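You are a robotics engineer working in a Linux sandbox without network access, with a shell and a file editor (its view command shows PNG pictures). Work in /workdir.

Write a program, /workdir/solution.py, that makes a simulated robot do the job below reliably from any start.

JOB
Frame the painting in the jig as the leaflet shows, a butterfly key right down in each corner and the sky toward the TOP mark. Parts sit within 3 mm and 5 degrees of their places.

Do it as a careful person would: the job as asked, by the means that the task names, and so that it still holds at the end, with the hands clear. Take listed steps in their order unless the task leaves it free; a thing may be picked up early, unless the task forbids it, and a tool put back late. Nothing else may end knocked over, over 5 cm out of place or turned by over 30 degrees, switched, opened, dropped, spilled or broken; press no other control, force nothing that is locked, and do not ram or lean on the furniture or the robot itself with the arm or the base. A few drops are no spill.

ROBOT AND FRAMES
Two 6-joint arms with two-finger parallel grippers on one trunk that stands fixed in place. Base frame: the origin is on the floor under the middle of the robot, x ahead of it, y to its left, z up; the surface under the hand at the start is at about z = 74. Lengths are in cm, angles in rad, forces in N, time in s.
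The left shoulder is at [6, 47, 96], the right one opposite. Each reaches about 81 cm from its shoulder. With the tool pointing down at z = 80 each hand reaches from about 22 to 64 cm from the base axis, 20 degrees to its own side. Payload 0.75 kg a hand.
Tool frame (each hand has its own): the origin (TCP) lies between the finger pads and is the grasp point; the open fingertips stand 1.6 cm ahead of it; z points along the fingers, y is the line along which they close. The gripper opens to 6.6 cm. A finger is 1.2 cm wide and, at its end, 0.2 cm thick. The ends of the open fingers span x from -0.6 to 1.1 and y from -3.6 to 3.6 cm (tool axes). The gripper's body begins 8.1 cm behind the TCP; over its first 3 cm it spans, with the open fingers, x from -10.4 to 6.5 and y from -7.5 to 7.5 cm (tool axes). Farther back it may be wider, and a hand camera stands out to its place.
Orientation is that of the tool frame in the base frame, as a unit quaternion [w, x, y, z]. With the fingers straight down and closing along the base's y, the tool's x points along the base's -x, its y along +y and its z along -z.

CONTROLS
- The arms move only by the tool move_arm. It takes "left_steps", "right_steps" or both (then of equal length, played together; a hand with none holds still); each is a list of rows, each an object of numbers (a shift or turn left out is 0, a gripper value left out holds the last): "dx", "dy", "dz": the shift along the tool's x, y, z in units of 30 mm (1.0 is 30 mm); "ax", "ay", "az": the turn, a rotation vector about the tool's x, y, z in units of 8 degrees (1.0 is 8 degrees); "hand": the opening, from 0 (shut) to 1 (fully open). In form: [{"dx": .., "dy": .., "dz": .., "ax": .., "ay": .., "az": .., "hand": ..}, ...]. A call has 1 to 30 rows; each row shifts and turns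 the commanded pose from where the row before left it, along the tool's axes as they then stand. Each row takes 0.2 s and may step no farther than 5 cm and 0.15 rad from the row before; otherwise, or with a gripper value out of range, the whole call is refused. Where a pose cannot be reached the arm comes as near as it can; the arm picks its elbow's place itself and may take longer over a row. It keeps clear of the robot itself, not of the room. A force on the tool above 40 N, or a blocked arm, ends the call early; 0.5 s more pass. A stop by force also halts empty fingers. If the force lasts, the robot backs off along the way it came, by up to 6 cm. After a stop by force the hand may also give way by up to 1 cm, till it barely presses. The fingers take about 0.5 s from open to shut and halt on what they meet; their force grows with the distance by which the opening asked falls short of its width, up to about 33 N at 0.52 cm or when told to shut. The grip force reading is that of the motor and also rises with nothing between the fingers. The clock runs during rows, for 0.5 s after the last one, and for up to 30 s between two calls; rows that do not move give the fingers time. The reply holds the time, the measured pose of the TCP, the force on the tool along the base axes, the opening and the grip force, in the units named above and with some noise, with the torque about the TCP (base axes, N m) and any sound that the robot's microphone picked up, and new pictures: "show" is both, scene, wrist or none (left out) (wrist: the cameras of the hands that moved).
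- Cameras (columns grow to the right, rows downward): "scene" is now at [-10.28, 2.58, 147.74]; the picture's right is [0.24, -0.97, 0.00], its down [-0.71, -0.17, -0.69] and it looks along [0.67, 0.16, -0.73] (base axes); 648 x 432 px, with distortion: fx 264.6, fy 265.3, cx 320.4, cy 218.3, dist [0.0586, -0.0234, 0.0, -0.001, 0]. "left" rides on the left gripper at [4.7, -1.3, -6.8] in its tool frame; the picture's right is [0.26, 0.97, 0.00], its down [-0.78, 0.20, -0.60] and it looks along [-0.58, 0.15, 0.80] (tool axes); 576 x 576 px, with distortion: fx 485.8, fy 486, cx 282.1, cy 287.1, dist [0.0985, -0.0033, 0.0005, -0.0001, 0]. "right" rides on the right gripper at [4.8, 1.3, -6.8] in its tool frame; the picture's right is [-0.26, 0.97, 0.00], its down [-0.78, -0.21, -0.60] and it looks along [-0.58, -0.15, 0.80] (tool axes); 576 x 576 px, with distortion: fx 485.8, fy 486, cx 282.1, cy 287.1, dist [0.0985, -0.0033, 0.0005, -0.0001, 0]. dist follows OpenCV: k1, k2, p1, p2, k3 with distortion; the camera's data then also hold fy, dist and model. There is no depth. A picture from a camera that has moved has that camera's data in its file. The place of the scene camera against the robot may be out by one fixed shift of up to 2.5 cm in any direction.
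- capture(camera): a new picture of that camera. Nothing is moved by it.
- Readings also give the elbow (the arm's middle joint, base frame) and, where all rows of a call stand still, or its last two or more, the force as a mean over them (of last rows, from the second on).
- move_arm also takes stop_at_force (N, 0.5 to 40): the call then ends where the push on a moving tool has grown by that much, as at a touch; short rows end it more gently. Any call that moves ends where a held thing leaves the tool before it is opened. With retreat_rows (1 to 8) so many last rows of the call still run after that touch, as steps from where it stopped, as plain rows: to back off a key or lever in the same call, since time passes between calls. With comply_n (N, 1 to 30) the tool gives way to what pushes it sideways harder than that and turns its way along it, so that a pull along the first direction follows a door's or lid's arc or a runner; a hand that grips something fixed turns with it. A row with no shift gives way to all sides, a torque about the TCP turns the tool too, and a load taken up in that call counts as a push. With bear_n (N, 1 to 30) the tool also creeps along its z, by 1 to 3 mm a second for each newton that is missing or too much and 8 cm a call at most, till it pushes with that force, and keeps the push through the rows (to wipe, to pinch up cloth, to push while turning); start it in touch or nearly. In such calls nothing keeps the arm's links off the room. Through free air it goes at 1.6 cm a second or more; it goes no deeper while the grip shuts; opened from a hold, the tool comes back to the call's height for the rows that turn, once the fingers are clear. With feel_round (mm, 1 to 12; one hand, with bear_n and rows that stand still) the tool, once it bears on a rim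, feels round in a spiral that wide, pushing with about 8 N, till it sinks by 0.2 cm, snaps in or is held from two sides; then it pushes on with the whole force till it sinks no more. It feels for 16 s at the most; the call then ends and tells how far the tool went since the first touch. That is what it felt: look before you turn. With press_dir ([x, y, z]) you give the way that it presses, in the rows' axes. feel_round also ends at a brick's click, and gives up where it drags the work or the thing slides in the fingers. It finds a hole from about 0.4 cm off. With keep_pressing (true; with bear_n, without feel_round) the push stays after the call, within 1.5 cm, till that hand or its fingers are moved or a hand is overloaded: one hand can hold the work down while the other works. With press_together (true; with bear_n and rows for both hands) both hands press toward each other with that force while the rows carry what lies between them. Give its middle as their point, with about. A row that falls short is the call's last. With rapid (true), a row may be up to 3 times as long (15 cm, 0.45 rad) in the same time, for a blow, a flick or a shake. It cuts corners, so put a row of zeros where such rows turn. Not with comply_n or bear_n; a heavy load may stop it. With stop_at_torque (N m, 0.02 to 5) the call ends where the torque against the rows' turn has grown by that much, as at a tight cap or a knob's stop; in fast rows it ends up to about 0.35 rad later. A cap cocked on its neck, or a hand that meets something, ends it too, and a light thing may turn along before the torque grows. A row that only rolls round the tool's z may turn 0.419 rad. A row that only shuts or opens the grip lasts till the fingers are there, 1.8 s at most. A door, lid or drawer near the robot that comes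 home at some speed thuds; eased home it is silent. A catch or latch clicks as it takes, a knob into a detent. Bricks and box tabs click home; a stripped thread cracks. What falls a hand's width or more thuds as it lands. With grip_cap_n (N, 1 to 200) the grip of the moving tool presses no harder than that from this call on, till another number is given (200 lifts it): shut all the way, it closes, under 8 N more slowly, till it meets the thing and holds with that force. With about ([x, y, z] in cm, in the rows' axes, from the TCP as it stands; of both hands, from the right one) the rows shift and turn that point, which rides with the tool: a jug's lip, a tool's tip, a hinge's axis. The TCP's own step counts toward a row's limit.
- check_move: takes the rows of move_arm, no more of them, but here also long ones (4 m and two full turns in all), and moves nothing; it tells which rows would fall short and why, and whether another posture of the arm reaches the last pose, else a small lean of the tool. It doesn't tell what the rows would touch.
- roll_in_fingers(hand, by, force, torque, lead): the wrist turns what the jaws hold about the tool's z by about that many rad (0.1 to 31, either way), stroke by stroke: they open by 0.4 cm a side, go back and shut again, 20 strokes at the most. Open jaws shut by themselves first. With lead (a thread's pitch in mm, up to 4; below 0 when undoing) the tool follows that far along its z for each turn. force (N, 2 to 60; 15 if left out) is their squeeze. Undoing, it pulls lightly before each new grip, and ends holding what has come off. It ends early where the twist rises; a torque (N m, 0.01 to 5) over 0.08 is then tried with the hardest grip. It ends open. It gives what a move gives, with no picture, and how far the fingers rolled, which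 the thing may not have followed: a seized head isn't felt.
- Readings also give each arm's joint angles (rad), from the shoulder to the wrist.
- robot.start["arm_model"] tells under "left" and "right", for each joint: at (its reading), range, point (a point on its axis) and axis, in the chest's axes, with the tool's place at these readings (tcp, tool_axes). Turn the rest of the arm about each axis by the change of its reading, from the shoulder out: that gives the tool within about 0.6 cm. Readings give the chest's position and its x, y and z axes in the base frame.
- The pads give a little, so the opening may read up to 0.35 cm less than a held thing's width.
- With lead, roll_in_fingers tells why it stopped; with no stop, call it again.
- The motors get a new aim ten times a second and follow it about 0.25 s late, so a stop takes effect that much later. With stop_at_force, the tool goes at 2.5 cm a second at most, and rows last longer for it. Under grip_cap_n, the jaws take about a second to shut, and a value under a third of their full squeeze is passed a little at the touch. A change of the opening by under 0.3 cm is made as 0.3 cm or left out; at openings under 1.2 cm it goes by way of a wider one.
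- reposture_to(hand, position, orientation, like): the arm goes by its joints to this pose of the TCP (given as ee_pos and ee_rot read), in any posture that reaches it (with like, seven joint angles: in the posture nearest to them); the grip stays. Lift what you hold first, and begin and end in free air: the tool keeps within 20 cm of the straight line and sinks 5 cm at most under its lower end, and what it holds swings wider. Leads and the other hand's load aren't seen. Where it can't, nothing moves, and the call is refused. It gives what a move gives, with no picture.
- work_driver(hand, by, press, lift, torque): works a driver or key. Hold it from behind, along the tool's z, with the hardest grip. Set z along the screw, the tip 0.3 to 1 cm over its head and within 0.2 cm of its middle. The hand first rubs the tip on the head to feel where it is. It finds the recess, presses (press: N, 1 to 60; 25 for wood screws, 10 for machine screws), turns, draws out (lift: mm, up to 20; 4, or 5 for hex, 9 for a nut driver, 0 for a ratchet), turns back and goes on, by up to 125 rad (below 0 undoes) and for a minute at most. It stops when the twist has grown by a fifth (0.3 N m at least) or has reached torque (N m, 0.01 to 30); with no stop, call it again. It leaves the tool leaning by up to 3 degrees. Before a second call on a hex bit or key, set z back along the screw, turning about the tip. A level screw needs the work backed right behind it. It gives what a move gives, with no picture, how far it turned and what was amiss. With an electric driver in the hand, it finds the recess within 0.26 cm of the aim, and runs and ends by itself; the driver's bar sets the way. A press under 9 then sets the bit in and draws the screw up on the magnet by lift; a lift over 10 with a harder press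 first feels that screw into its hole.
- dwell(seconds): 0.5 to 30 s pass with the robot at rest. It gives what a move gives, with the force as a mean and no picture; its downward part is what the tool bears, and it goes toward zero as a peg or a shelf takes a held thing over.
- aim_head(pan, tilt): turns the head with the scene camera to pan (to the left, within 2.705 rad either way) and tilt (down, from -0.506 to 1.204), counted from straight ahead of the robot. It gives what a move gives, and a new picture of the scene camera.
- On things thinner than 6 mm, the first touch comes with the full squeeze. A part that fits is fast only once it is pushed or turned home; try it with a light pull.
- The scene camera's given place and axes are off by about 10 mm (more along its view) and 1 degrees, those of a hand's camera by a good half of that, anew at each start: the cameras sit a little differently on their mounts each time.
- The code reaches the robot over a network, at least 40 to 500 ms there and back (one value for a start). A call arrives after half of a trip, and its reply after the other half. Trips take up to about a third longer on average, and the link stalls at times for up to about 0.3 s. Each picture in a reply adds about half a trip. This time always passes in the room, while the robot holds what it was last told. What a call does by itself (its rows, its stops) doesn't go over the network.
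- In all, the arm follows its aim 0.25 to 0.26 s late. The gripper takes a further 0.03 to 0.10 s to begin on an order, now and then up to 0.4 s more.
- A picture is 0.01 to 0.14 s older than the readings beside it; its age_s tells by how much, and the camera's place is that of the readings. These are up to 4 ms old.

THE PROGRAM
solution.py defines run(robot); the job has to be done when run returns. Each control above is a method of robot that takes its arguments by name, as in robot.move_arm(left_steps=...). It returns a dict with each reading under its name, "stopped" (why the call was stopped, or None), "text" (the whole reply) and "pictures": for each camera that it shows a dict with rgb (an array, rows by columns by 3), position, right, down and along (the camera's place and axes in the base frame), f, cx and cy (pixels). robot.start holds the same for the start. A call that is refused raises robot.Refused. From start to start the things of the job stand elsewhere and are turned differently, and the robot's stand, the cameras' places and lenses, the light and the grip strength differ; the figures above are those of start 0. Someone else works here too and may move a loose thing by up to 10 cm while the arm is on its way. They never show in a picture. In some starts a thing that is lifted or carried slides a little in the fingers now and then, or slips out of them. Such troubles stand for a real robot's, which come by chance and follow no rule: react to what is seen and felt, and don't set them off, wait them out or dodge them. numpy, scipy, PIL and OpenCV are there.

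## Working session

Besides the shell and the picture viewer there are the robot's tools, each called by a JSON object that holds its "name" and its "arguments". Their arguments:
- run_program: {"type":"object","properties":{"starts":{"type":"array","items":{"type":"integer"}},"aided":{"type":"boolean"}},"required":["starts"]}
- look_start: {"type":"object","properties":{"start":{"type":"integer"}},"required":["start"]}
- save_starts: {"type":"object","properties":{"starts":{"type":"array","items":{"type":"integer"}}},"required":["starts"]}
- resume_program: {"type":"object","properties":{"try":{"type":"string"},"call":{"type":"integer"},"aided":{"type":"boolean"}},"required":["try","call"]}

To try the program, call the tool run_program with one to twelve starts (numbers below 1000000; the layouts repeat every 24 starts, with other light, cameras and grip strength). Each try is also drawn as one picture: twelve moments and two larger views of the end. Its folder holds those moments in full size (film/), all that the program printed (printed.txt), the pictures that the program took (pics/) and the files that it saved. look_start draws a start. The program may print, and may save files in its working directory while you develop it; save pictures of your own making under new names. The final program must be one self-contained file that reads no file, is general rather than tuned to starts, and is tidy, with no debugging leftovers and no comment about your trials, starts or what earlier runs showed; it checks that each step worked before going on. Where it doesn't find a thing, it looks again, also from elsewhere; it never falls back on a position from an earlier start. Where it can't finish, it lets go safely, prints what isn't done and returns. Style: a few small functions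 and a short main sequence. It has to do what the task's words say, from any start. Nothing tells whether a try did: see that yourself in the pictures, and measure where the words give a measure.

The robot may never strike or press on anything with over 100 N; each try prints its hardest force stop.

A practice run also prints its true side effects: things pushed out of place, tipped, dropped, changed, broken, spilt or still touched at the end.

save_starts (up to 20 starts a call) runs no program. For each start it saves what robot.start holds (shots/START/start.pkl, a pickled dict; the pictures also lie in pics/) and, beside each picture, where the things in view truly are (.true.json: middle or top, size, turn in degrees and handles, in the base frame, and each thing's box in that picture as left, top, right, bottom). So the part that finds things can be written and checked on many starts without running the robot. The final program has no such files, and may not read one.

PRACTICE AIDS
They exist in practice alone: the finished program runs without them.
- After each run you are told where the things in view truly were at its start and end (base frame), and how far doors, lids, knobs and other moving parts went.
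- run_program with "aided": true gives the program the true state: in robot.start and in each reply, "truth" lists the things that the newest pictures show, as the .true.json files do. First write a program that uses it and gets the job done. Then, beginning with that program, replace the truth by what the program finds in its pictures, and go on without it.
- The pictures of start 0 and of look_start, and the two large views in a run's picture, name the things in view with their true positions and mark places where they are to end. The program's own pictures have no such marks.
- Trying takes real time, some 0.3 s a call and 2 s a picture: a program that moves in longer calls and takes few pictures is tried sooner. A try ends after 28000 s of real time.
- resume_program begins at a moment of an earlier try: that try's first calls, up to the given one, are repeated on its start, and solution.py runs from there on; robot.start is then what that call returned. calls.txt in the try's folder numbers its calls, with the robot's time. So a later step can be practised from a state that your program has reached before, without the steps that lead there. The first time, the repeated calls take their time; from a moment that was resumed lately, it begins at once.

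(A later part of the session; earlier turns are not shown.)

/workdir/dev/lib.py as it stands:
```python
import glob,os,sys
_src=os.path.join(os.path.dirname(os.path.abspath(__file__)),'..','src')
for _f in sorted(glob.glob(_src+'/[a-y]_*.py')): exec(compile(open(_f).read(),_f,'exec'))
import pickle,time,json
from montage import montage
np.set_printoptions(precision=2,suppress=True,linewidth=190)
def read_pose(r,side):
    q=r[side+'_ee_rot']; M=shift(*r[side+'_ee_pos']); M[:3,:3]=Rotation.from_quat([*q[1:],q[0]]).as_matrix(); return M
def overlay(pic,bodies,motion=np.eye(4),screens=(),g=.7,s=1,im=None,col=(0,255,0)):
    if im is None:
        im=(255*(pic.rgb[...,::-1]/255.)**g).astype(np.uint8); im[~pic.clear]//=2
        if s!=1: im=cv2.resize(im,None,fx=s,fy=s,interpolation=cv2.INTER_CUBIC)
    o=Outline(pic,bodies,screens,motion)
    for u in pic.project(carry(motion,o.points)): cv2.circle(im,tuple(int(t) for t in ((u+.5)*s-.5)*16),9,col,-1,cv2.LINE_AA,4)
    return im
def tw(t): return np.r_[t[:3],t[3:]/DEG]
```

```bash
cd /workdir; cat src/i_plan.py src/g_maps.py
```

```text
# ---------------------------------------------------------------- room for the hand

BODY = np.array([(x, y, -8.1) for x in (-2.5, 2.5) for y in (-7.5, -4, 0, 4, 7.5)]
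                + [(x, y, z) for y in (-3, 0, 3) for x, z in (
                    (3.6, -4.85), (6.5, -6), (6.5, -8.5), (-6, -8.6), (-9.5, -9.6), (-10.4, -11.1))]
                + [(4.5 * np.cos(a), 4.5 * np.sin(a), z) for z in (-13, -17, -21) for a in np.arange(6) * np.pi / 3])
STAND = np.array([18.0, 85.5])  # the robot keeps its hands ahead of this x or above this z
SPARE = np.array([0.07, 0.04, 0.07, 0.07, 0.07, 0.07])  # kept free at the ends of each joint's range
LIFT = np.array([0, -1, 0, 0, 1, 0]) / 55  # joint turns that raise the tool by about 1 cm


def finger_points(gap):
    tip, root = FINGER.solids[0][:4], FINGER.solids[0][4:]
    blade = np.concatenate([tip + share * (root - tip) for share in (0, 0.1, 0.2, 0.35, 0.6, 1)])
    blade = np.r_[blade, [tip.mean(0)]] + [0, gap / 2, 0]
    return np.r_[blade, blade * [1, -1, 1]]


def carry_all(poses, points):
    return points @ poses[..., :3, :3].swapaxes(-1, -2) + poses[..., None, :3, 3]


def over(heights, tools, points):
    """For each tool pose, the least height of some points of the tool over a map."""
    placed = carry_all(tools, points)
    return (placed[..., 2] - lookup(heights, placed)).min(-1)


def arm_over(heights, arm, q, tools):
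    """The least height of the forearm over a map, or the hand's distance from the robot's stand if that is less."""
    joints = links(arm.sign, q)
    elbow, wrist = joints[2][..., :3, 3] + arm.error[SHOULDER], tools[..., :3, 3] - HAND * tools[..., :3, 2]
    line = wrist[..., None, :] + np.linspace(0, 1, 9)[:, None] * (elbow - wrist)[..., None, :]
    forearm = np.concatenate([line + side for side in ([3, 0, -4], [0, 3, -4], [0, -3, -4])], -2)
    hand = carry_all(joints[-1], np.r_[BODY, finger_points(OPEN)[::3]])
    return np.minimum((forearm[..., 2] - lookup(heights, forearm)).min(-1), (hand[..., ::2] - STAND).max(-1).min(-1))


def awkwardness(arm, room, tools, gap):
    """How hard each tool pose is to reach and how cramped it is; infinite where it cannot be had."""
    tight, easy, wide = room
    q = arm.rough_joints(tools)
    possible = within_limits(q, SPARE) & (q[..., 2] > 0.45) & (q[..., 4] > 0.35)
    q, tools, blades = q[possible], tools[possible], finger_points(gap)
    body, roomy = (np.minimum(over(heights, tools, BODY), arm_over(heights, arm, q, tools)) for heights in (tight, wide))
    cost = (np.maximum(0.85 - q[:, 2], 0) * 7 + np.maximum(0.7 - q[:, 4], 0) * 5 + np.maximum(np.abs(q[:, 5]) - 2.75, 0) * 15
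            + np.maximum(q[:, 1] - 1.14, 0) * 40 + np.clip(2 - roomy, 0, 2) + 5 * (roomy < 0.3)
            + 1.5 * (over(easy, tools, blades) < 0.05))
    costs = np.full(possible.shape, np.inf)
    costs[possible] = np.where((body > 0.8) & (over(tight, tools, blades) > 0.05), cost, np.inf)
    return costs


def park_pose(arm):
    return inverse(arm.sign, shift(26, 50 * arm.sign, 102) @ pointing(0, 0))


def travel(bench, arm, q, gap=None):
    """Go to joint readings, lifted as far as things on the way ask for, with the other arm parked."""
    for other in bench.arms:
        if other is not arm and np.abs(other.q - park_pose(other)).max() > 0.1:
            route(bench, other, park_pose(other))
    route(bench, arm, q, gap)


def route(bench, arm, q, gap=None):
    tight, _, wide = bench.room()
    points = np.r_[BODY, finger_points(arm.gap), finger_points(arm.gap if gap is None else gap)]
    if arm.held:
        points = np.r_[points, carry(arm.grip, arm.held.shape.points[::8])]

    def risk(stops):
        if not within_limits(stops[1:3]).all():
            return np.inf
        path = np.concatenate([np.linspace(a, b, n) for a, b, n in zip(stops, stops[1:], (4, 40, 4))])
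        tools = arm.rough_tools(path)
        near = np.minimum(over(wide, tools, points), arm_over(wide, arm, path, tools))
        return (np.clip(1.5 - near[4:-4], 0, 4).sum() + 10 * np.clip(-over(tight, tools, points), 0, 2).sum()
                + 0.03 * (norm(stops[1] - stops[0]) + norm(stops[3] - stops[2])) / norm(LIFT))

    lifts = (0, 2, 4, 7, 11, 16, 24)
    stops = min((np.array([arm.q, arm.q + up * LIFT, q + down * LIFT, q]) for up in lifts for down in lifts), key=risk)
    arm.follow([stops[i] for i in (1, 2, 3) if (stops[i] != stops[i - 1]).any()], 3.0 if arm.held else 4.2, gap)


def vantage(bench, point, distance, arms, unlike=None):
    """An arm and joint readings from which its camera has a good view of a point, else a poorer one."""
    room = bench.room()
    roomy = cv2.dilate(room[2], disc(4 / CELL))
    for farther, steepest in ((1, 10), (1.2, 20), (1.45, 30), (1.8, 30)):
        headings, tilts = (v.ravel() * DEG for v in np.meshgrid(range(0, 360, 20), range(-30, steepest + 1, 10)))
        choices = []
        for arm in arms:
            target = carry(arm.mount @ turn(0, 7 * DEG), [0, 0, distance * farther])
            tools = shift(*point) @ pointing(headings, tilts) @ shift(*-target)
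            q = np.nan_to_num(arm.rough_joints(tools))
            costs = awkwardness(arm, room, tools, OPEN) + (tilts / DEG + 30) / 25 + 0.3 * np.abs(q - arm.q).sum(1)
            costs += 0.3 * np.clip(8 - over(roomy, tools, np.r_[BODY, finger_points(OPEN)]), 0, 10)
            if unlike is not None:
                costs += 4 * np.maximum(1 - np.abs(q - unlike).max(1) / 1.3, 0)
            choices.append((costs.min(), arm, q[costs.argmin()]))
        cost, arm, q = min(choices, key=lambda choice: choice[0])
        if np.isfinite(cost):
            return arm, q
    raise Trouble("no hand gets a view of that spot")


# ---------------------------------------------------------------- grips and routes

# The tool's pose in the part's frame, the width gripped, the opening on the way in, what speaks against it,
# and the angle by which the closing fingers first turn the part.
Grip = namedtuple("Grip", "tool width opening cost skew", defaults=[0.0])
SIGHT = np.array([-0.29, 0, 0.96])  # coming in along this axis of the tool, the camera keeps its target in view


TILTS = (-40, -35, -30, -24, -18, -10, 0, 10, 20, 28, 35)


def grips_across(middle, offsets, width, opening, cost=0.0, tilts=TILTS, roll=0):
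    """Grips that close along the y axis of a pose, the lower corners of the fingertips level with it."""
    grips = []
    for x, flip, tilt in itertools.product(offsets, (0, np.pi), tilts):
        lean = tilt * DEG
        tool = (middle @ shift(x) @ turn(0, roll * DEG) @ planar(0, 0, 0.5 * abs(np.sin(lean)), flip)
                @ shift(0.7 * np.tan(lean) - 0.06) @ pointing(0, lean) @ shift(*-TIP))
        grips.append(Grip(tool, width, opening, cost + (tilt / 32) ** 2 + max(tilt + 10, 0) / 14 + abs(x) / 4))
    return grips


def key_grips():
    """Grips across the waist and across the ends: deep ones, and ones that leave the foot free for the socket."""
    grips = []
    for yaw, width, opening, cost, backward in ((0, 1.05, 2.4, 0.7, 4), (np.pi / 2, 2.17, 3.3, 0, 2)):
        grips += grips_across(planar(0, 0, 0.5, yaw), (0,), width, opening, cost, (-45, *TILTS, 40, 45))
        grips += grips_across(planar(0, 0, 0.72, yaw), (0,), width, opening, cost + 0.1, TILTS[5:])
        grips += grips_across(planar(0, 0, 0.72, yaw), (0,), width, opening, backward, TILTS[:5])
    return grips


GRIPS = {RAILS.name: grips_across(shift(0, 1.5, 1.0), (-4.6, -1.4, 0, 1.4, 4.6), RAIL_FACE, 4.1)
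         + grips_across(shift(0, 1.5, 0.78), (-1.4, 0, 1.4), 3.1, 4.6, 10, TILTS[1:9], 16)
         + grips_across(shift(0, 1.5, 1.17), (-1.4, 0, 1.4), 3.05, 4.4, 10, TILTS[1:9], -8),
         KEYS.name: key_grips(),
         BARNS.name: grips_across(shift(z=1.1), (-3, -1.5, 0, 1.5, 3), 5.85, OPEN),
         SPRUCES.name: grips_across(shift(z=1.48), (-1.5, 0, 1.5), 5.85, OPEN)}
ALL_ROUND = [Grip(shift(*KEY.middle) @ axes @ turn(2, flip) @ turn(1, angle * DEG) @ shift(*-TIP - (0, 0, short)),
                  width, width + 1.2, 6 * short + 2 * (width < 2))
             for axes, width in ((turn(2, np.pi / 2), 2.17), (np.eye(4), 1.1), (turn(0, np.pi / 2), KEY_HEIGHT))
             for flip in (0, np.pi) for angle in range(0, 360, 10) for short in (0, 0.35)]


def grips_all_round(key):
    """Grips on a key in whatever posture: across its ends, its waist or its faces, from any side that is up."""
    uprights = key.pose[2, :3] @ np.array([grip.tool[:3, :3] for grip in ALL_ROUND])
    return [grip._replace(cost=grip.cost + 8 * (1 + down + abs(roll)))
            for grip, (_, roll, down) in zip(ALL_ROUND, uprights) if down < -0.7]


def skewed(grips, skew):
    return [grip._replace(skew=skew, opening=grip.opening + 2 * abs(skew)) for grip in grips]


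def backed_off(tools, rise):
    """Tool poses drawn back along the line of sight until they are higher by `rise`."""
    way = tools[..., :3, :3] @ SIGHT
    moved = tools.copy()
    moved[..., :3, 3] += way * rise / way[..., 2:]
    return moved


def picking_costs(arm, room, pose, grips):
    costs = np.zeros(len(grips))
    for opening in {grip.opening for grip in grips}:
        some = np.array([grip.opening == opening for grip in grips])
        tools = pose @ np.array([grip.tool for grip in grips])[some]
        lows = [tools, backed_off(tools, 1), backed_off(tools, 2), shift(z=3) @ tools]
        costs[some] = np.maximum(awkwardness(arm, room, np.array(lows), opening).max(0),
                                 awkwardness(arm, room, np.array([backed_off(tools, r) for r in (3.2, 6.5)]), OPEN).max(0))
    return costs


def putting_costs(arm, room, pose, way, grips):
    costs = np.zeros(len(grips))
    stops = np.array([shift(z=3.3) @ pose @ shift(*way[0]), pose @ shift(*way[0]), pose @ shift(*way[1])])
    for width in {grip.width for grip in grips}:
        some = np.array([grip.width == width for grip in grips])
        tools = stops[:, None] @ np.array([grip.tool for grip in grips])[some]
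        costs[some] = awkwardness(arm, room, tools, width + 0.6).max(0)
    return costs


def variants(place):
    """Ways to put a part down at its place, each with what speaks against it.

    A key goes in either way round. The top rail may lie askew, with one tip near its corner, to be pushed home.
    """
    ways = [(0, place)]
    if place.kind is KEYS:
        ways.append((0, place._replace(pose=place.pose @ turn(2, np.pi))))
    if place is TOP or place is BOTTOM:
        for end, angle in itertools.product((1, -1), (12, 17, 22, 27, 32)):
            askew = shift(end * (HALF - 0.3), 0.35) @ turn(2, -end * angle * DEG) @ shift(-end * HALF)
            ways.append((1.5 + angle / 12, straight_down(place._replace(pose=place.pose @ askew))))
    return ways


def stopovers(bench, part, room, posture=np.eye(4)):
    """Free spots on the table where a part can be put down, in random order, each with what speaks against it."""
    posture = part.shape.lowered(posture, 0)
    spots = np.array([planar(x, y, TABLE, yaw * DEG) for x in np.arange(27, 66, 2.0)
                      for y in np.arange(-36, 37, 2.0) for yaw in range(0, 360, 15)])
    outline = carry(posture, np.r_[part.shape.points[::10], part.shape.corners]) * [1, 1, 0]
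    inland = CELL * cv2.distanceTransform(bench.extent.astype(np.uint8), cv2.DIST_L2, 3)
    free = np.maximum(cv2.dilate(room[1], disc(0.75 / CELL)), 99 * (inland < 4))
    spots = spots[over(free, spots, outline[::4]) > -0.1]
    spots = RANDOM.permutation(spots[over(free, spots, outline) > -0.1])[:600]
    costs = 0.25 * np.maximum(12 - lookup(inland, spots[:, :3, 3]), 0) + 0.04 * norm(spots[:, :3, 3] - part.middle(), axis=1)
    return [(cost, straight_down(Place("table", part.kind, pose, None, 0, ())))
            for cost, pose in zip(costs, inv(bench.jig.pose) @ spots @ posture)]


def rightings(key):
    """Postures in which to put a key down, and what speaks against each. It tips back the last bit by itself."""
    up = key.pose[2, :3]
    axis, sense = (1, -np.sign(up[0])) if abs(up[0]) > abs(up[1]) + 0.3 else (0, 1 if up[1] > 0 else -1)
    return [(cost, turn(axis, sense * angle * DEG)) for cost, angle in ((0, 0), (1, 15), (20, 90), (21, 105), (40, 180))]


DETOUR = 2.0  # what speaks against putting a part down on the way


def own_costs(bench, grips):
    """What speaks against each grip. After repeated setbacks chance has a say, so that other grips get a turn."""
    return np.array([grip.cost for grip in grips]) + RANDOM.uniform(0, 2 * max(bench.setbacks - 1, 0), len(grips))


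def legs(bench, part, place, detours, skew=0.0):
    """Possible next legs of a part's way, straight home or by way of the table, as (cost, part, arm, grip, place)."""
    grips, room = skewed(GRIPS[part.kind.name], skew), bench.room(without=part)
    own = own_costs(bench, grips)
    if overlaps(Body(part.shape, bench.goal(place)), [b for b in bench.loose if b is not part and not b.on_table()]):
        return
    picks, puts = [own + picking_costs(arm, room, part.spun(skew), grips) for arm in bench.arms], []
    for arm, pick_costs in zip(bench.arms, picks):
        ways = [(extra + putting_costs(arm, room, bench.goal(way), way.way, grips), way) for extra, way in variants(place)]
        puts.append(own + np.min([costs for costs, _ in ways], axis=0))
        for costs, way in ways * (not skew):
            yield (pick_costs + costs).min(), part, arm, grips[(pick_costs + costs).argmin()], way
    for extra, stop in stopovers(bench, part, room)[:detours * np.isfinite(np.min(picks))]:
        pose = bench.goal(stop)
        second = min((costs + picking_costs(arm, room, pose, grips)).min() for arm, costs in zip(bench.arms, puts))
        for arm, pick_costs in zip(bench.arms, picks):
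            first = pick_costs + putting_costs(arm, room, pose, stop.way, grips)
            yield first.min() + second + extra + DETOUR, part, arm, grips[first.argmin()], stop


def righting_cost(bench, room, pose):
    """How hard it is to take a key, once it rests, by a grip that lets the hand turn it toward upright."""
    key = Part(KEYS, KEY.resting(pose, TABLE), SEEN)
    grips = sorted(grips_all_round(key), key=lambda grip: grip.tool[2, 2])
    grips = [grip for grip in grips if grip.tool[2, 2] < grips[0].tool[2, 2] + 0.05]
    return min(picking_costs(arm, room, key.pose, grips).min() for arm in bench.arms)


def righting_legs(bench, key, skew):
    """Legs that bring a key which has fallen to a free spot on the table, and nearer to upright."""
    room, grips = bench.room(without=key), skewed(grips_all_round(key), skew)
    for arm in bench.arms:
        picks = own_costs(bench, grips) + picking_costs(arm, room, key.spun(skew), grips)
        usable, picks = list(itertools.compress(grips, np.isfinite(picks))), picks[np.isfinite(picks)]
        for leaning, posture in rightings(key) if usable else ():
            for extra, stop in stopovers(bench, key, room, posture)[:200]:
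                costs = picks + putting_costs(arm, room, bench.goal(stop), stop.way, usable)
                if np.isfinite(costs.min()):
                    onward = righting_cost(bench, room, bench.goal(stop))
                    yield costs.min() + leaning + extra + onward, key, arm, usable[costs.argmin()], stop


def plan(bench, parts, place):
    """The part, arm, grip and place of the best next leg, or None. A key may be taken askew, if need be."""
    def best(options, good_enough=np.inf):
        cost, *leg = min(itertools.chain(*options), key=lambda leg: leg[0], default=[np.inf])
        return leg if cost < good_enough else None

    upright = [part for part in parts if part.pose[2, 2] > (0.93 if part.kind is KEYS else 0)]
    leg = best((legs(bench, part, place, 0) for part in upright), 7)
    for skew in np.array([0, 12, -12, 24, -24] if place.kind is KEYS else [0]) * DEG:
        leg = (leg or best(legs(bench, part, place, 250, skew) for part in upright)
               or best(righting_legs(bench, part, skew) for part in parts if part.kind is KEYS))
    return leg


def set_aside(bench, arm):
    """A free spot on the table nearby where an arm can put down what it holds."""
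    part, = in_hand(arm)
    room, grip = bench.room(), Grip(inv(arm.grip), arm.gap, OPEN, 0)
    choices = [(leaning + extra + putting_costs(arm, room, bench.goal(stop), stop.way, [grip])[0], stop)
               for leaning, posture in (rightings(part) if part.kind is KEYS else [(0, np.eye(4))])
               for extra, stop in stopovers(bench, part, room, posture)]
    return min(choices, key=lambda choice: choice[0])[1]


# ---------------------------------------------------------------- maps of the bench

CELL = 0.25
CORNER = np.array([0.0, -70.0])
GRID = np.stack(np.meshgrid(np.arange(0, 100, CELL), np.arange(-70, 70, CELL)), -1)
WORKTOP = (20, 86, -54, 56)


def disc(radius):
    return cv2.getStructuringElement(cv2.MORPH_ELLIPSE, (2 * int(round(radius)) + 1,) * 2)


def over_grid(picture, mask, z):
    """A mask of pixels, read at each point of the grid at some height."""
    pixels = picture.project(np.dstack([GRID, np.full(GRID.shape[:2], z)]))
    return cv2.remap(mask.astype(np.uint8), pixels.astype(np.float32), None, cv2.INTER_NEAREST)


def large_patches(mask, least):
    _, labels, stats, _ = cv2.connectedComponentsWithStats(mask.astype(np.uint8), connectivity=4)
    return np.isin(labels, 1 + np.flatnonzero(stats[1:, 4] > least))


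def bare_table(picture):
    """Mask of the pixels of the scene picture that show the table, with the shaded gaps between slats."""
    colours = against_table(picture)
    grey = cv2.morphologyEx((likeness(colours, "table") > 0.62).astype(np.uint8), cv2.MORPH_OPEN, disc(1))
    timber = ((colours[..., 0] - colours[..., 2] > 0.35) & (colours[..., 0] > 0)).astype(np.uint8)
    return large_patches(grey | cv2.morphologyEx(timber, cv2.MORPH_BLACKHAT, disc(5)), 1000)


def table_extent(picture):
    bare = over_grid(picture, bare_table(picture), TABLE) * (GRID[..., 0] > 22)
    box = cv2.minAreaRect(cv2.findNonZero(large_patches(bare, 0.03 * bare.sum()).astype(np.uint8)))
    return cv2.fillConvexPoly(np.zeros_like(bare), cv2.boxPoints(box).round().astype(np.int32), 1) > 0


def obstacle_heights(picture, extent, known):
    """Heights of whatever else stands on the table.

    A thing is taken to reach as high as the picture shows no table behind the line up from its foot.
    """
    other = (~bare_table(picture) & ~picture.silhouette(known, 4)).astype(np.uint8)
    other = large_patches(cv2.morphologyEx(other, cv2.MORPH_OPEN, disc(2)), 170)
    standing = cv2.erode(extent.astype(np.uint8), disc(2 / CELL))
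    heights = np.zeros(extent.shape, np.float32)
    for z in np.arange(0, 28, 0.7):
        standing &= over_grid(picture, other, TABLE + z)
        heights += 0.7 * standing
    heights = cv2.morphologyEx(heights, cv2.MORPH_OPEN, disc(2))
    heights[GRID[..., 0] < 22] = 4
    heights[norm(np.abs(GRID) - [6, 47], axis=-1) < 13] = 22
    return TABLE + cv2.dilate(heights, disc(1 / CELL))


def lookup(table, points):
    u, v = np.moveaxis(np.nan_to_num((points[..., :2] - CORNER) / CELL).round().astype(int), -1, 0)
    return table[np.clip(v, 0, table.shape[0] - 1), np.clip(u, 0, table.shape[1] - 1)]


def raised(heights, bodies):
    """A height map with some bodies added."""
    layer = np.zeros_like(heights)
    solids = [carry(body.pose, solid) for body in bodies for solid in body.shape.solids]
    for solid in sorted(solids, key=lambda s: s[:, 2].max()):
        corners = ((solid[:, :2] - CORNER) / CELL * 16).round().astype(np.int32)
        cv2.fillConvexPoly(layer, cv2.convexHull(corners), solid[:, 2].max(), shift=4)
    return np.maximum(heights, layer)
```

```bash
cd /workdir; cat dev/lg.sh; dev/lg.sh 033_start113 148 228 | sed 's/^ *//; s/  */ /g' | cut -c1-190 | head -120
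```

```text
#!/bin/bash
# lg.sh RUN [from-call] [to-call] : compact log
f=$(ls -d /workdir/runs/$1* | head -1)/log.txt
awk -v a=${2:-0} -v b=${3:-99999} '{ if (match($0,/\[[0-9]+\]/)) n=substr($0,RSTART+1,RLENGTH-2)+0; if (n>=a && n<=b) print }' $f | cut -c1-${W:-150}
[148] =align JRR pic148 s0.58 n519 d[ 0.05 0.09 -0.05] r[0.5 0.3 0. ]
[148] =align J pic148 s0.59 n329 d[-0.01 0.08 -0.06] r[ 0.3 0.1 -0.2]
[148] =align R pic148 s0.84 n170 d[ 0.09 0.13 -0.11] r[0.1 0.3 0.1]
[148] =align R pic148 s0.57 n183 d[ 0.05 -0.02 0. ] r[0. 0. 0.1]
[148] =align R pic148 s0.60 n378 d[-0.1 -0.17 0. ] r[ 0. 0. -0.1]
[148] =align R pic148 s0.66 n378 d[-0.05 -0.15 0.08] r[ 1.1 0.2 -0. ]
[148] =misfit [0.08 0. ] off (-0.02 0.03 0.00 y0.3 t0.0) []
[148] #### fill right rail t=289 real=338
[148] pick left rail (34.31 27.46 74.00 y-0.1 t0.0) tilt -30 x 0.5 w 3.0 h 1.2
[150] =route l q[ 0.87 0.15 2.41 -1.14 0.45 -1.27] miss [-0. -5. -5. 12. 1. -1.]
[151] =align JRRR pic151 s0.00 n0 d[0. 0. 0.] r[0. 0. 0.]
[151] =align R pic151 s0.74 n395 d[ 0.2 -0.13 0.16] r[ 0.4 -0.2 -0.1]
[151] =check_part True (34.38 27.44 74.00 y-0.1 t0.0)
[152] =to l 3.3 off [-0.03 -0.08 -0.15] [ 0.2 -0. -0. ] F[-2. 1. 2.]
[153] =align JRRR pic153 s0.00 n0 d[0. 0. 0.] r[0. 0. 0.]
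[153] =align R pic153 s0.74 n463 d[ 0.01 -0.05 0.09] r[ 0.5 -0.2 0. ]
[153] =check_part True (34.30 27.43 74.00 y-0.1 t0.0)
[154] =to l 1.2 off [ 0.02 -0.03 0.04] [-0.1 0.2 -0.1] F[-3. 1. 2.]
[154] on l 1.2 off [ 0.02 -0.03 0.04] [-0.1 0.2 -0.1] F[-3. 1. 2.]
[155] =on l 0.0 off [ 0.02 -0.01 0.03] [ 0. -0.2 -0.1] F[-2. 2. 3.]
[156] =fingers_to 0.00 -> 2.92
[157] put right rail (43.70 -3.60 75.20 y1.1 t0.0)
[158] =align R pic158 s0.74 n291 d[ 0.24 -0.07 0.15] r[-0.7 0.3 -0.4]
[158] =align JRRR pic158 s0.00 n0 d[0. 0. 0.] r[0. 0. 0.]
[159] =route l q[ 1.11 1.11 0.6 -0.59 1.19 -1.86] miss [-2. -2. 5. -4. 8. -1.]
[160] =align R pic160 s0.69 n295 d[-0.06 -0.07 0.14] r[-0.6 0.6 -0.5]
[160] =align JRRR pic160 s0.72 n147 d[0.05 0.05 0. ] r[ 0.1 0. -0. ]
[160] =align J pic160 s0.85 n11 d[0.04 0. 0. ] r[ 0. -0.1 -0. ]
[160] =align R pic160 s0.75 n76 d[0.03 0.03 0.01] r[ 0.1 -0. -0.1]
[160] =align R pic160 s0.88 n8 d[ 0.09 -0.17 -0.03] r[-0.1 -0.1 0.2]
[160] =align R pic160 s0.75 n126 d[0.01 0.01 0. ] r[ 0. 0. -0.1]
[160] =align R pic160 s0.00 n0 d[0. 0. 0.] r[0. 0. 0.]
[162] =to l 3.2 off [-0.25 -0.09 -0.19] [ 0.1 0.4 -0.2] F[-0. -1. 1.]
[163] =align R pic163 s0.73 n292 d[ 0.09 -0.06 0.01] r[ 1.2 -0.8 0.1]
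[163] =align JRRR pic163 s0.65 n145 d[-0.16 -0.22 -0.39] r[-0.3 0.2 -0.1]
[163] =align J pic163 s0.00 n0 d[0. 0. 0.] r[0. 0. 0.]
[163] =align R pic163 s0.74 n58 d[-0.39 -0. -0.14] r[-0. 0.2 -0.1]
[163] =align R pic163 s0.68 n13 d[ 0.09 -0.12 -0.03] r[-0.1 -0.1 0.2]
[163] =align R pic163 s0.60 n91 d[-0.17 -0.01 0. ] r[ 0. 0. -0.1]
[163] =align R pic163 s0.67 n12 d[ 0.1 -0.11 0. ] r[0. 0. 0.2]
[165] =to l 2.0 off [ 0.09 0.07 -0.04] [ 0.1 -0.1 0.3] F[-1. 2. 1.]
[166] =align R pic166 s0.75 n294 d[ 0.14 -0.05 0.01] r[ 1.5 -0.6 0. ]
[166] =align JRRR pic166 s0.76 n198 d[ 0.02 0.32 -0.06] r[ 0.5 0. -0.1]
[166] =align J pic166 s0.94 n119 d[ 0.03 0.19 -0.05] r[ 0.4 -0. -0.2]
[166] =align R pic166 s0.59 n66 d[-0. -0.03 -0.02] r[-0. 0.1 0.2]
[166] =align R pic166 s0.57 n66 d[-0. 0.03 0. ] r[0. 0. 0.1]
[168] =to l 2.0 off [0.01 0.11 0.03] [-0. -0.2 -0.2] F[-1. 0. 1.]
[169] =align R pic169 s0.75 n294 d[ 0.14 -0.06 0.02] r[ 1.4 -0.6 0.1]
[169] =align JRRR pic169 s0.71 n190 d[ 0.08 0.31 -0.13] r[ 0.7 -0.2 -0.7]
[169] =align J pic169 s0.93 n119 d[ 0.13 0.23 -0.05] r[ 0.6 -0.3 -0.6]
[169] =align R pic169 s0.65 n33 d[-0.29 -0.14 -0.14] r[-0.1 0.2 0.1]
[169] =align R pic169 s0.49 n61 d[-0.08 0.02 0. ] r[0. 0. 0.3]
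[169] =line_up (43.67 -4.00 77.44 y1.4 t1.4) truth []
[169] on l 2.0 off [-0.06 -0.02 0.22] [-1. -0.1 0.4] F[-1. 0. 1.]
[170] =on l 0.0 off [ 0.01 -0.48 0.53] [-1.7 -0.3 0.2] F[ 0. -3. 4.]
[172] =to l 2.0 off [0.08 0.12 0.03] [ 0.3 -0. -0.2] F[-0. -1. 2.]
[173] =align R pic173 s0.73 n294 d[ 0.02 -0.07 0.05] r[ 1. 2.2 -0.1]
[173] =align JRRR pic173 s0.78 n193 d[ 0.07 0.38 -0.08] r[0.6 0.1 0.2]
[173] =align J pic173 s0.91 n118 d[-0.01 0.23 -0.08] r[0.4 0.1 0.1]
[173] =align R pic173 s0.65 n70 d[ 0.07 -0.01 0.02] r[-0. -0. 0.1]
[173] =align R pic173 s0.63 n71 d[0.04 0.02 0. ] r[0. 0. 0.1]
[175] =to l 2.0 off [-0.02 0.09 -0.16] [ 0.1 -0. 0.2] F[ 1. -1. 1.]
[176] =align R pic176 s0.72 n293 d[-0.11 -0.07 0.05] r[ 0.8 2.1 -0. ]
[176] =align JRRR pic176 s0.78 n195 d[ 0.08 0.37 -0.26] r[ 0.7 -0. -0.3]
[176] =align J pic176 s0.92 n118 d[ 0.07 0.28 -0.08] r[ 0.6 -0.1 -0.3]
[176] =align R pic176 s0.85 n38 d[-0.27 -0.02 -0.11] r[-0.1 0.1 0.2]
[176] =align R pic176 s0.61 n71 d[-0.02 -0.01 0. ] r[0. 0. 0.1]
[178] =to l 2.0 off [ 0.02 0.08 -0. ] [ 0.3 -0.1 -0.2] F[ 1. -1. 4.]
[179] =align R pic179 s0.74 n292 d[ 0.05 -0.07 0.07] r[ 0.8 2.6 -0. ]
[179] =align JRRR pic179 s0.74 n212 d[ 0.1 0.36 -0.18] r[ 0.7 -0.1 -0.3]
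[179] =align J pic179 s0.93 n119 d[ 0.09 0.27 -0.06] r[ 0.6 -0.1 -0.4]
[179] =align R pic179 s0.92 n31 d[0.23 0.04 0.09] r[-0. -0.2 0.5]
[179] =align R pic179 s0.65 n87 d[-0.02 -0.17 0. ] r[0. 0. 0.4]
[181] =to l 2.0 off [0.06 0.12 0.08] [ 0.5 -0.1 -0.2] F[-0. 0. 6.]
[182] =align R pic182 s0.68 n293 d[-0.02 -0.07 0.05] r[ 1. 2.9 -0. ]
[182] =align JRRR pic182 s0.60 n185 d[ 0.06 0.37 -0.13] r[0.7 0.1 0.1]
[182] =align J pic182 s0.58 n97 d[ 0.01 0.26 -0.08] r[0.5 0.1 0. ]
[182] =align R pic182 s0.62 n85 d[ 0.05 -0.02 0.01] r[ 0. -0.1 -0.2]
[182] =align R pic182 s0.62 n87 d[ 0.04 -0.01 0. ] r[ 0. 0. -0.1]
[182] =line_up (43.64 -4.02 77.47 y0.7 t0.9) truth []
[182] on l 2.0 off [-0.07 -0.07 0.28] [ 0.1 0.1 -0.3] F[-0. 0. 6.]
[183] =on l 0.0 off [ 0.35 -0.87 2.21] [-0.9 -1.7 -0.7] F[-4. 2. 18.]
[185] =to l 2.0 off [0.03 0.09 0.08] [0.6 0. 0.1] F[-1. 0. 5.]
[186] =align R pic186 s0.67 n292 d[ 0.03 -0.06 0.08] r[1.2 3.2 0.1]
[186] =align JRRR pic186 s0.69 n206 d[ 0.03 0.36 -0.15] r[0.7 0.1 0.1]
[186] =align J pic186 s0.75 n117 d[ 0.02 0.25 -0.08] r[ 0.5 0. -0. ]
[186] =align R pic186 s0.64 n83 d[ 0.02 -0. 0.01] r[ 0. -0.1 -0.1]
[186] =align R pic186 s0.65 n87 d[0.01 0.03 0. ] r[ 0. 0. -0.]
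[188] =to l 2.0 off [0.01 0.02 0.14] [ 0.3 -0.4 0.1] F[ 0. -2. 7.]
[189] =align R pic189 s0.67 n292 d[ 0.02 -0.06 0.08] r[ 0.9 3.8 -0. ]
[189] =align JRRR pic189 s0.64 n200 d[ 0.04 0.27 -0.11] r[ 0.5 0. -0.1]
[189] =align J pic189 s0.71 n117 d[ 0.04 0.19 -0.06] r[ 0.4 -0. -0.2]
[189] =align R pic189 s0.57 n84 d[ 0. -0. -0.] r[-0. -0. 0.1]
[189] =align R pic189 s0.57 n84 d[0. 0. 0.] r[0. 0. 0.]
[189] =line_up (43.67 -4.00 77.49 y1.0 t0.9) truth []
[189] on l 2.0 off [-0.05 -0.04 0.29] [-0.4 0.2 0. ] F[ 0. -2. 7.]
[190] =on l 0.0 off [ 0.1 -0.65 2.23] [-1.2 -1.1 -0.4] F[-8. 8. 22.]
[192] =to l 2.0 off [0.08 0.09 0.08] [ 0.2 -0.2 -0. ] F[-0. -1. 8.]
[193] =align R pic193 s0.71 n290 d[ 0.11 -0.05 0.09] r[1.2 4.4 0.2]
[193] =align JRRR pic193 s0.69 n209 d[ 0.06 0.31 -0.18] r[ 0.5 -0. -0. ]
[193] =align J pic193 s0.81 n117 d[ 0.04 0.22 -0.06] r[ 0.5 -0. -0.1]
[193] =align R pic193 s0.55 n85 d[ 0.01 -0.01 0. ] r[-0. -0. 0.1]
[193] =align R pic193 s0.56 n88 d[0.01 0.01 0. ] r[0. 0. 0.1]
[195] =to l 2.0 off [0.04 0.1 0.16] [ 0.4 -0.4 -0.3] F[-4. 4. 9.]
[196] =align R pic196 s0.68 n291 d[-0.01 -0.06 0.09] r[1. 4.8 0.1]
[196] =align JRRR pic196 s0.63 n202 d[ 0.07 0.31 -0.11] r[ 0.7 -0.1 -0.4]
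[196] =align J pic196 s0.71 n116 d[ 0.09 0.23 -0.06] r[ 0.6 -0.1 -0.4]
[196] =align R pic196 s0.54 n87 d[-0.02 0.04 -0. ] r[-0. -0. 0.3]
[196] =align R pic196 s0.54 n89 d[-0.02 0.03 0. ] r[0. 0. 0.2]
[198] =to l 2.0 off [0.11 0.11 0.15] [ 0.5 -0.3 -0.1] F[-1. -1. 11.]
[199] =align R pic199 s0.66 n293 d[-0.02 -0.07 0.11] r[0.5 5.1 0.1]
[199] =align JRRR pic199 s0.60 n221 d[ 0.07 0.29 -0.18] r[ 0.6 -0.1 -0.3]
[199] =align J pic199 s0.69 n115 d[ 0.08 0.22 -0.06] r[ 0.5 -0.1 -0.4]
[199] =align R pic199 s0.53 n98 d[-0.03 0.02 -0.01] r[-0. -0. 0.1]
[199] =align R pic199 s0.52 n100 d[-0.02 0.02 0. ] r[0. 0. 0.1]
[201] =to l 2.0 off [0.06 0.07 0.2 ] [ 0.2 -0.1 0. ] F[-2. -0. 11.]
[202] =align R pic202 s0.65 n291 d[ 0.07 -0.08 0.12] r[ 0.4 4.9 -0.1]
[202] =align JRRR pic202 s0.55 n191 d[ 0.03 0.31 -0.15] r[ 0.6 -0. -0.1]
[202] =align J pic202 s0.63 n111 d[ 0.06 0.22 -0.06] r[ 0.5 -0.1 -0.2]
[202] =align R pic202 s0.31 n50 d[-0.06 0. -0.02] r[-0. 0. 0.]
```

```bash
cd /workdir; cat dev/show.py | head -60; python3 dev/show.py 033_start113 160 166 169 173 182 186 cols=3
```

```text
"""show.py RUN call [call...] [o=0] [c=halfsize] [s=scale] [cols=n] [w=which shape letter]: montage of pictures with the last fits drawn"""
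import sys; sys.path.insert(0,'/workdir/dev')
from lib import *
import zlib
from PIL import Image
SH=dict(R=RAIL,K=KEY,P=PANEL,J=JIG,F=FINGER)
def load(name):
    run=sorted(glob.glob('/workdir/runs/'+name+'*'))[0]
    F,P=pickle.loads(zlib.decompress(open(run+'/fits.pkz','rb').read()))
    pics=sorted(glob.glob(run+'/pics/*.png'),key=lambda f:int(os.path.basename(f).split('_')[0]))[-len(P):]
    return F,dict(zip(P,pics))
def picture(f):
    d=json.load(open(f[:-4]+'.json')); d['rgb']=np.array(Image.open(f).convert('RGB')); return Picture(d)
def bodies(l): return [Body(SH[n],p) for n,p in l]
if __name__=='__main__':
    opt=dict(a.split('=') for a in sys.argv[2:] if '=' in a); calls=[int(a) for a in sys.argv[2:] if '=' not in a]
    F,files=load(sys.argv[1]); ims=[]; s=float(opt.get('s',1))
    for c in calls:
        pic=picture(files[c]); fits=[f for f in F if f[0]==c]
        im=cv2.resize((255*(pic.rgb[...,::-1]/255.)**.75).astype(np.uint8),None,fx=s,fy=s,interpolation=cv2.INTER_CUBIC); mid=pic.size/2
        best={}
        for f in fits:
            key=(''.join(n for n,_ in f[3]),tuple((f[3][0][1][:2,3]/3).round()))
            if key not in best or f[6][1]>best[key][6][1]: best[key]=f
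        for (names,_),f in best.items():
            pic.pose=f[1]; col={'J':(0,255,0),'R':(255,255,0),'K':(0,0,255),'P':(255,0,255),'F':(0,255,255)}[names[0]]
            if names[0]==opt.get('w'): mid=pic.project(carry(f[6][0]@f[3][0][1],SH[names[0]].points.mean(0)))
            if opt.get('o','1')!='0' and (opt.get('o','1')=='1' or names[0] in opt['o']): overlay(pic,bodies(f[3]),f[6][0],bodies(f[4]),s=s,im=im,col=col)
        if 'c' in opt:
            h=int(opt['c']); u,v=np.clip(mid,h,pic.size-h); im=im[int((v-h)*s):int((v+h)*s),int((u-h)*s):int((u+h)*s)]
        ims.append(im)
    montage(ims,int(opt.get('cols',min(3,len(ims)))),'/workdir/dev/m.png',1.0,calls)
```

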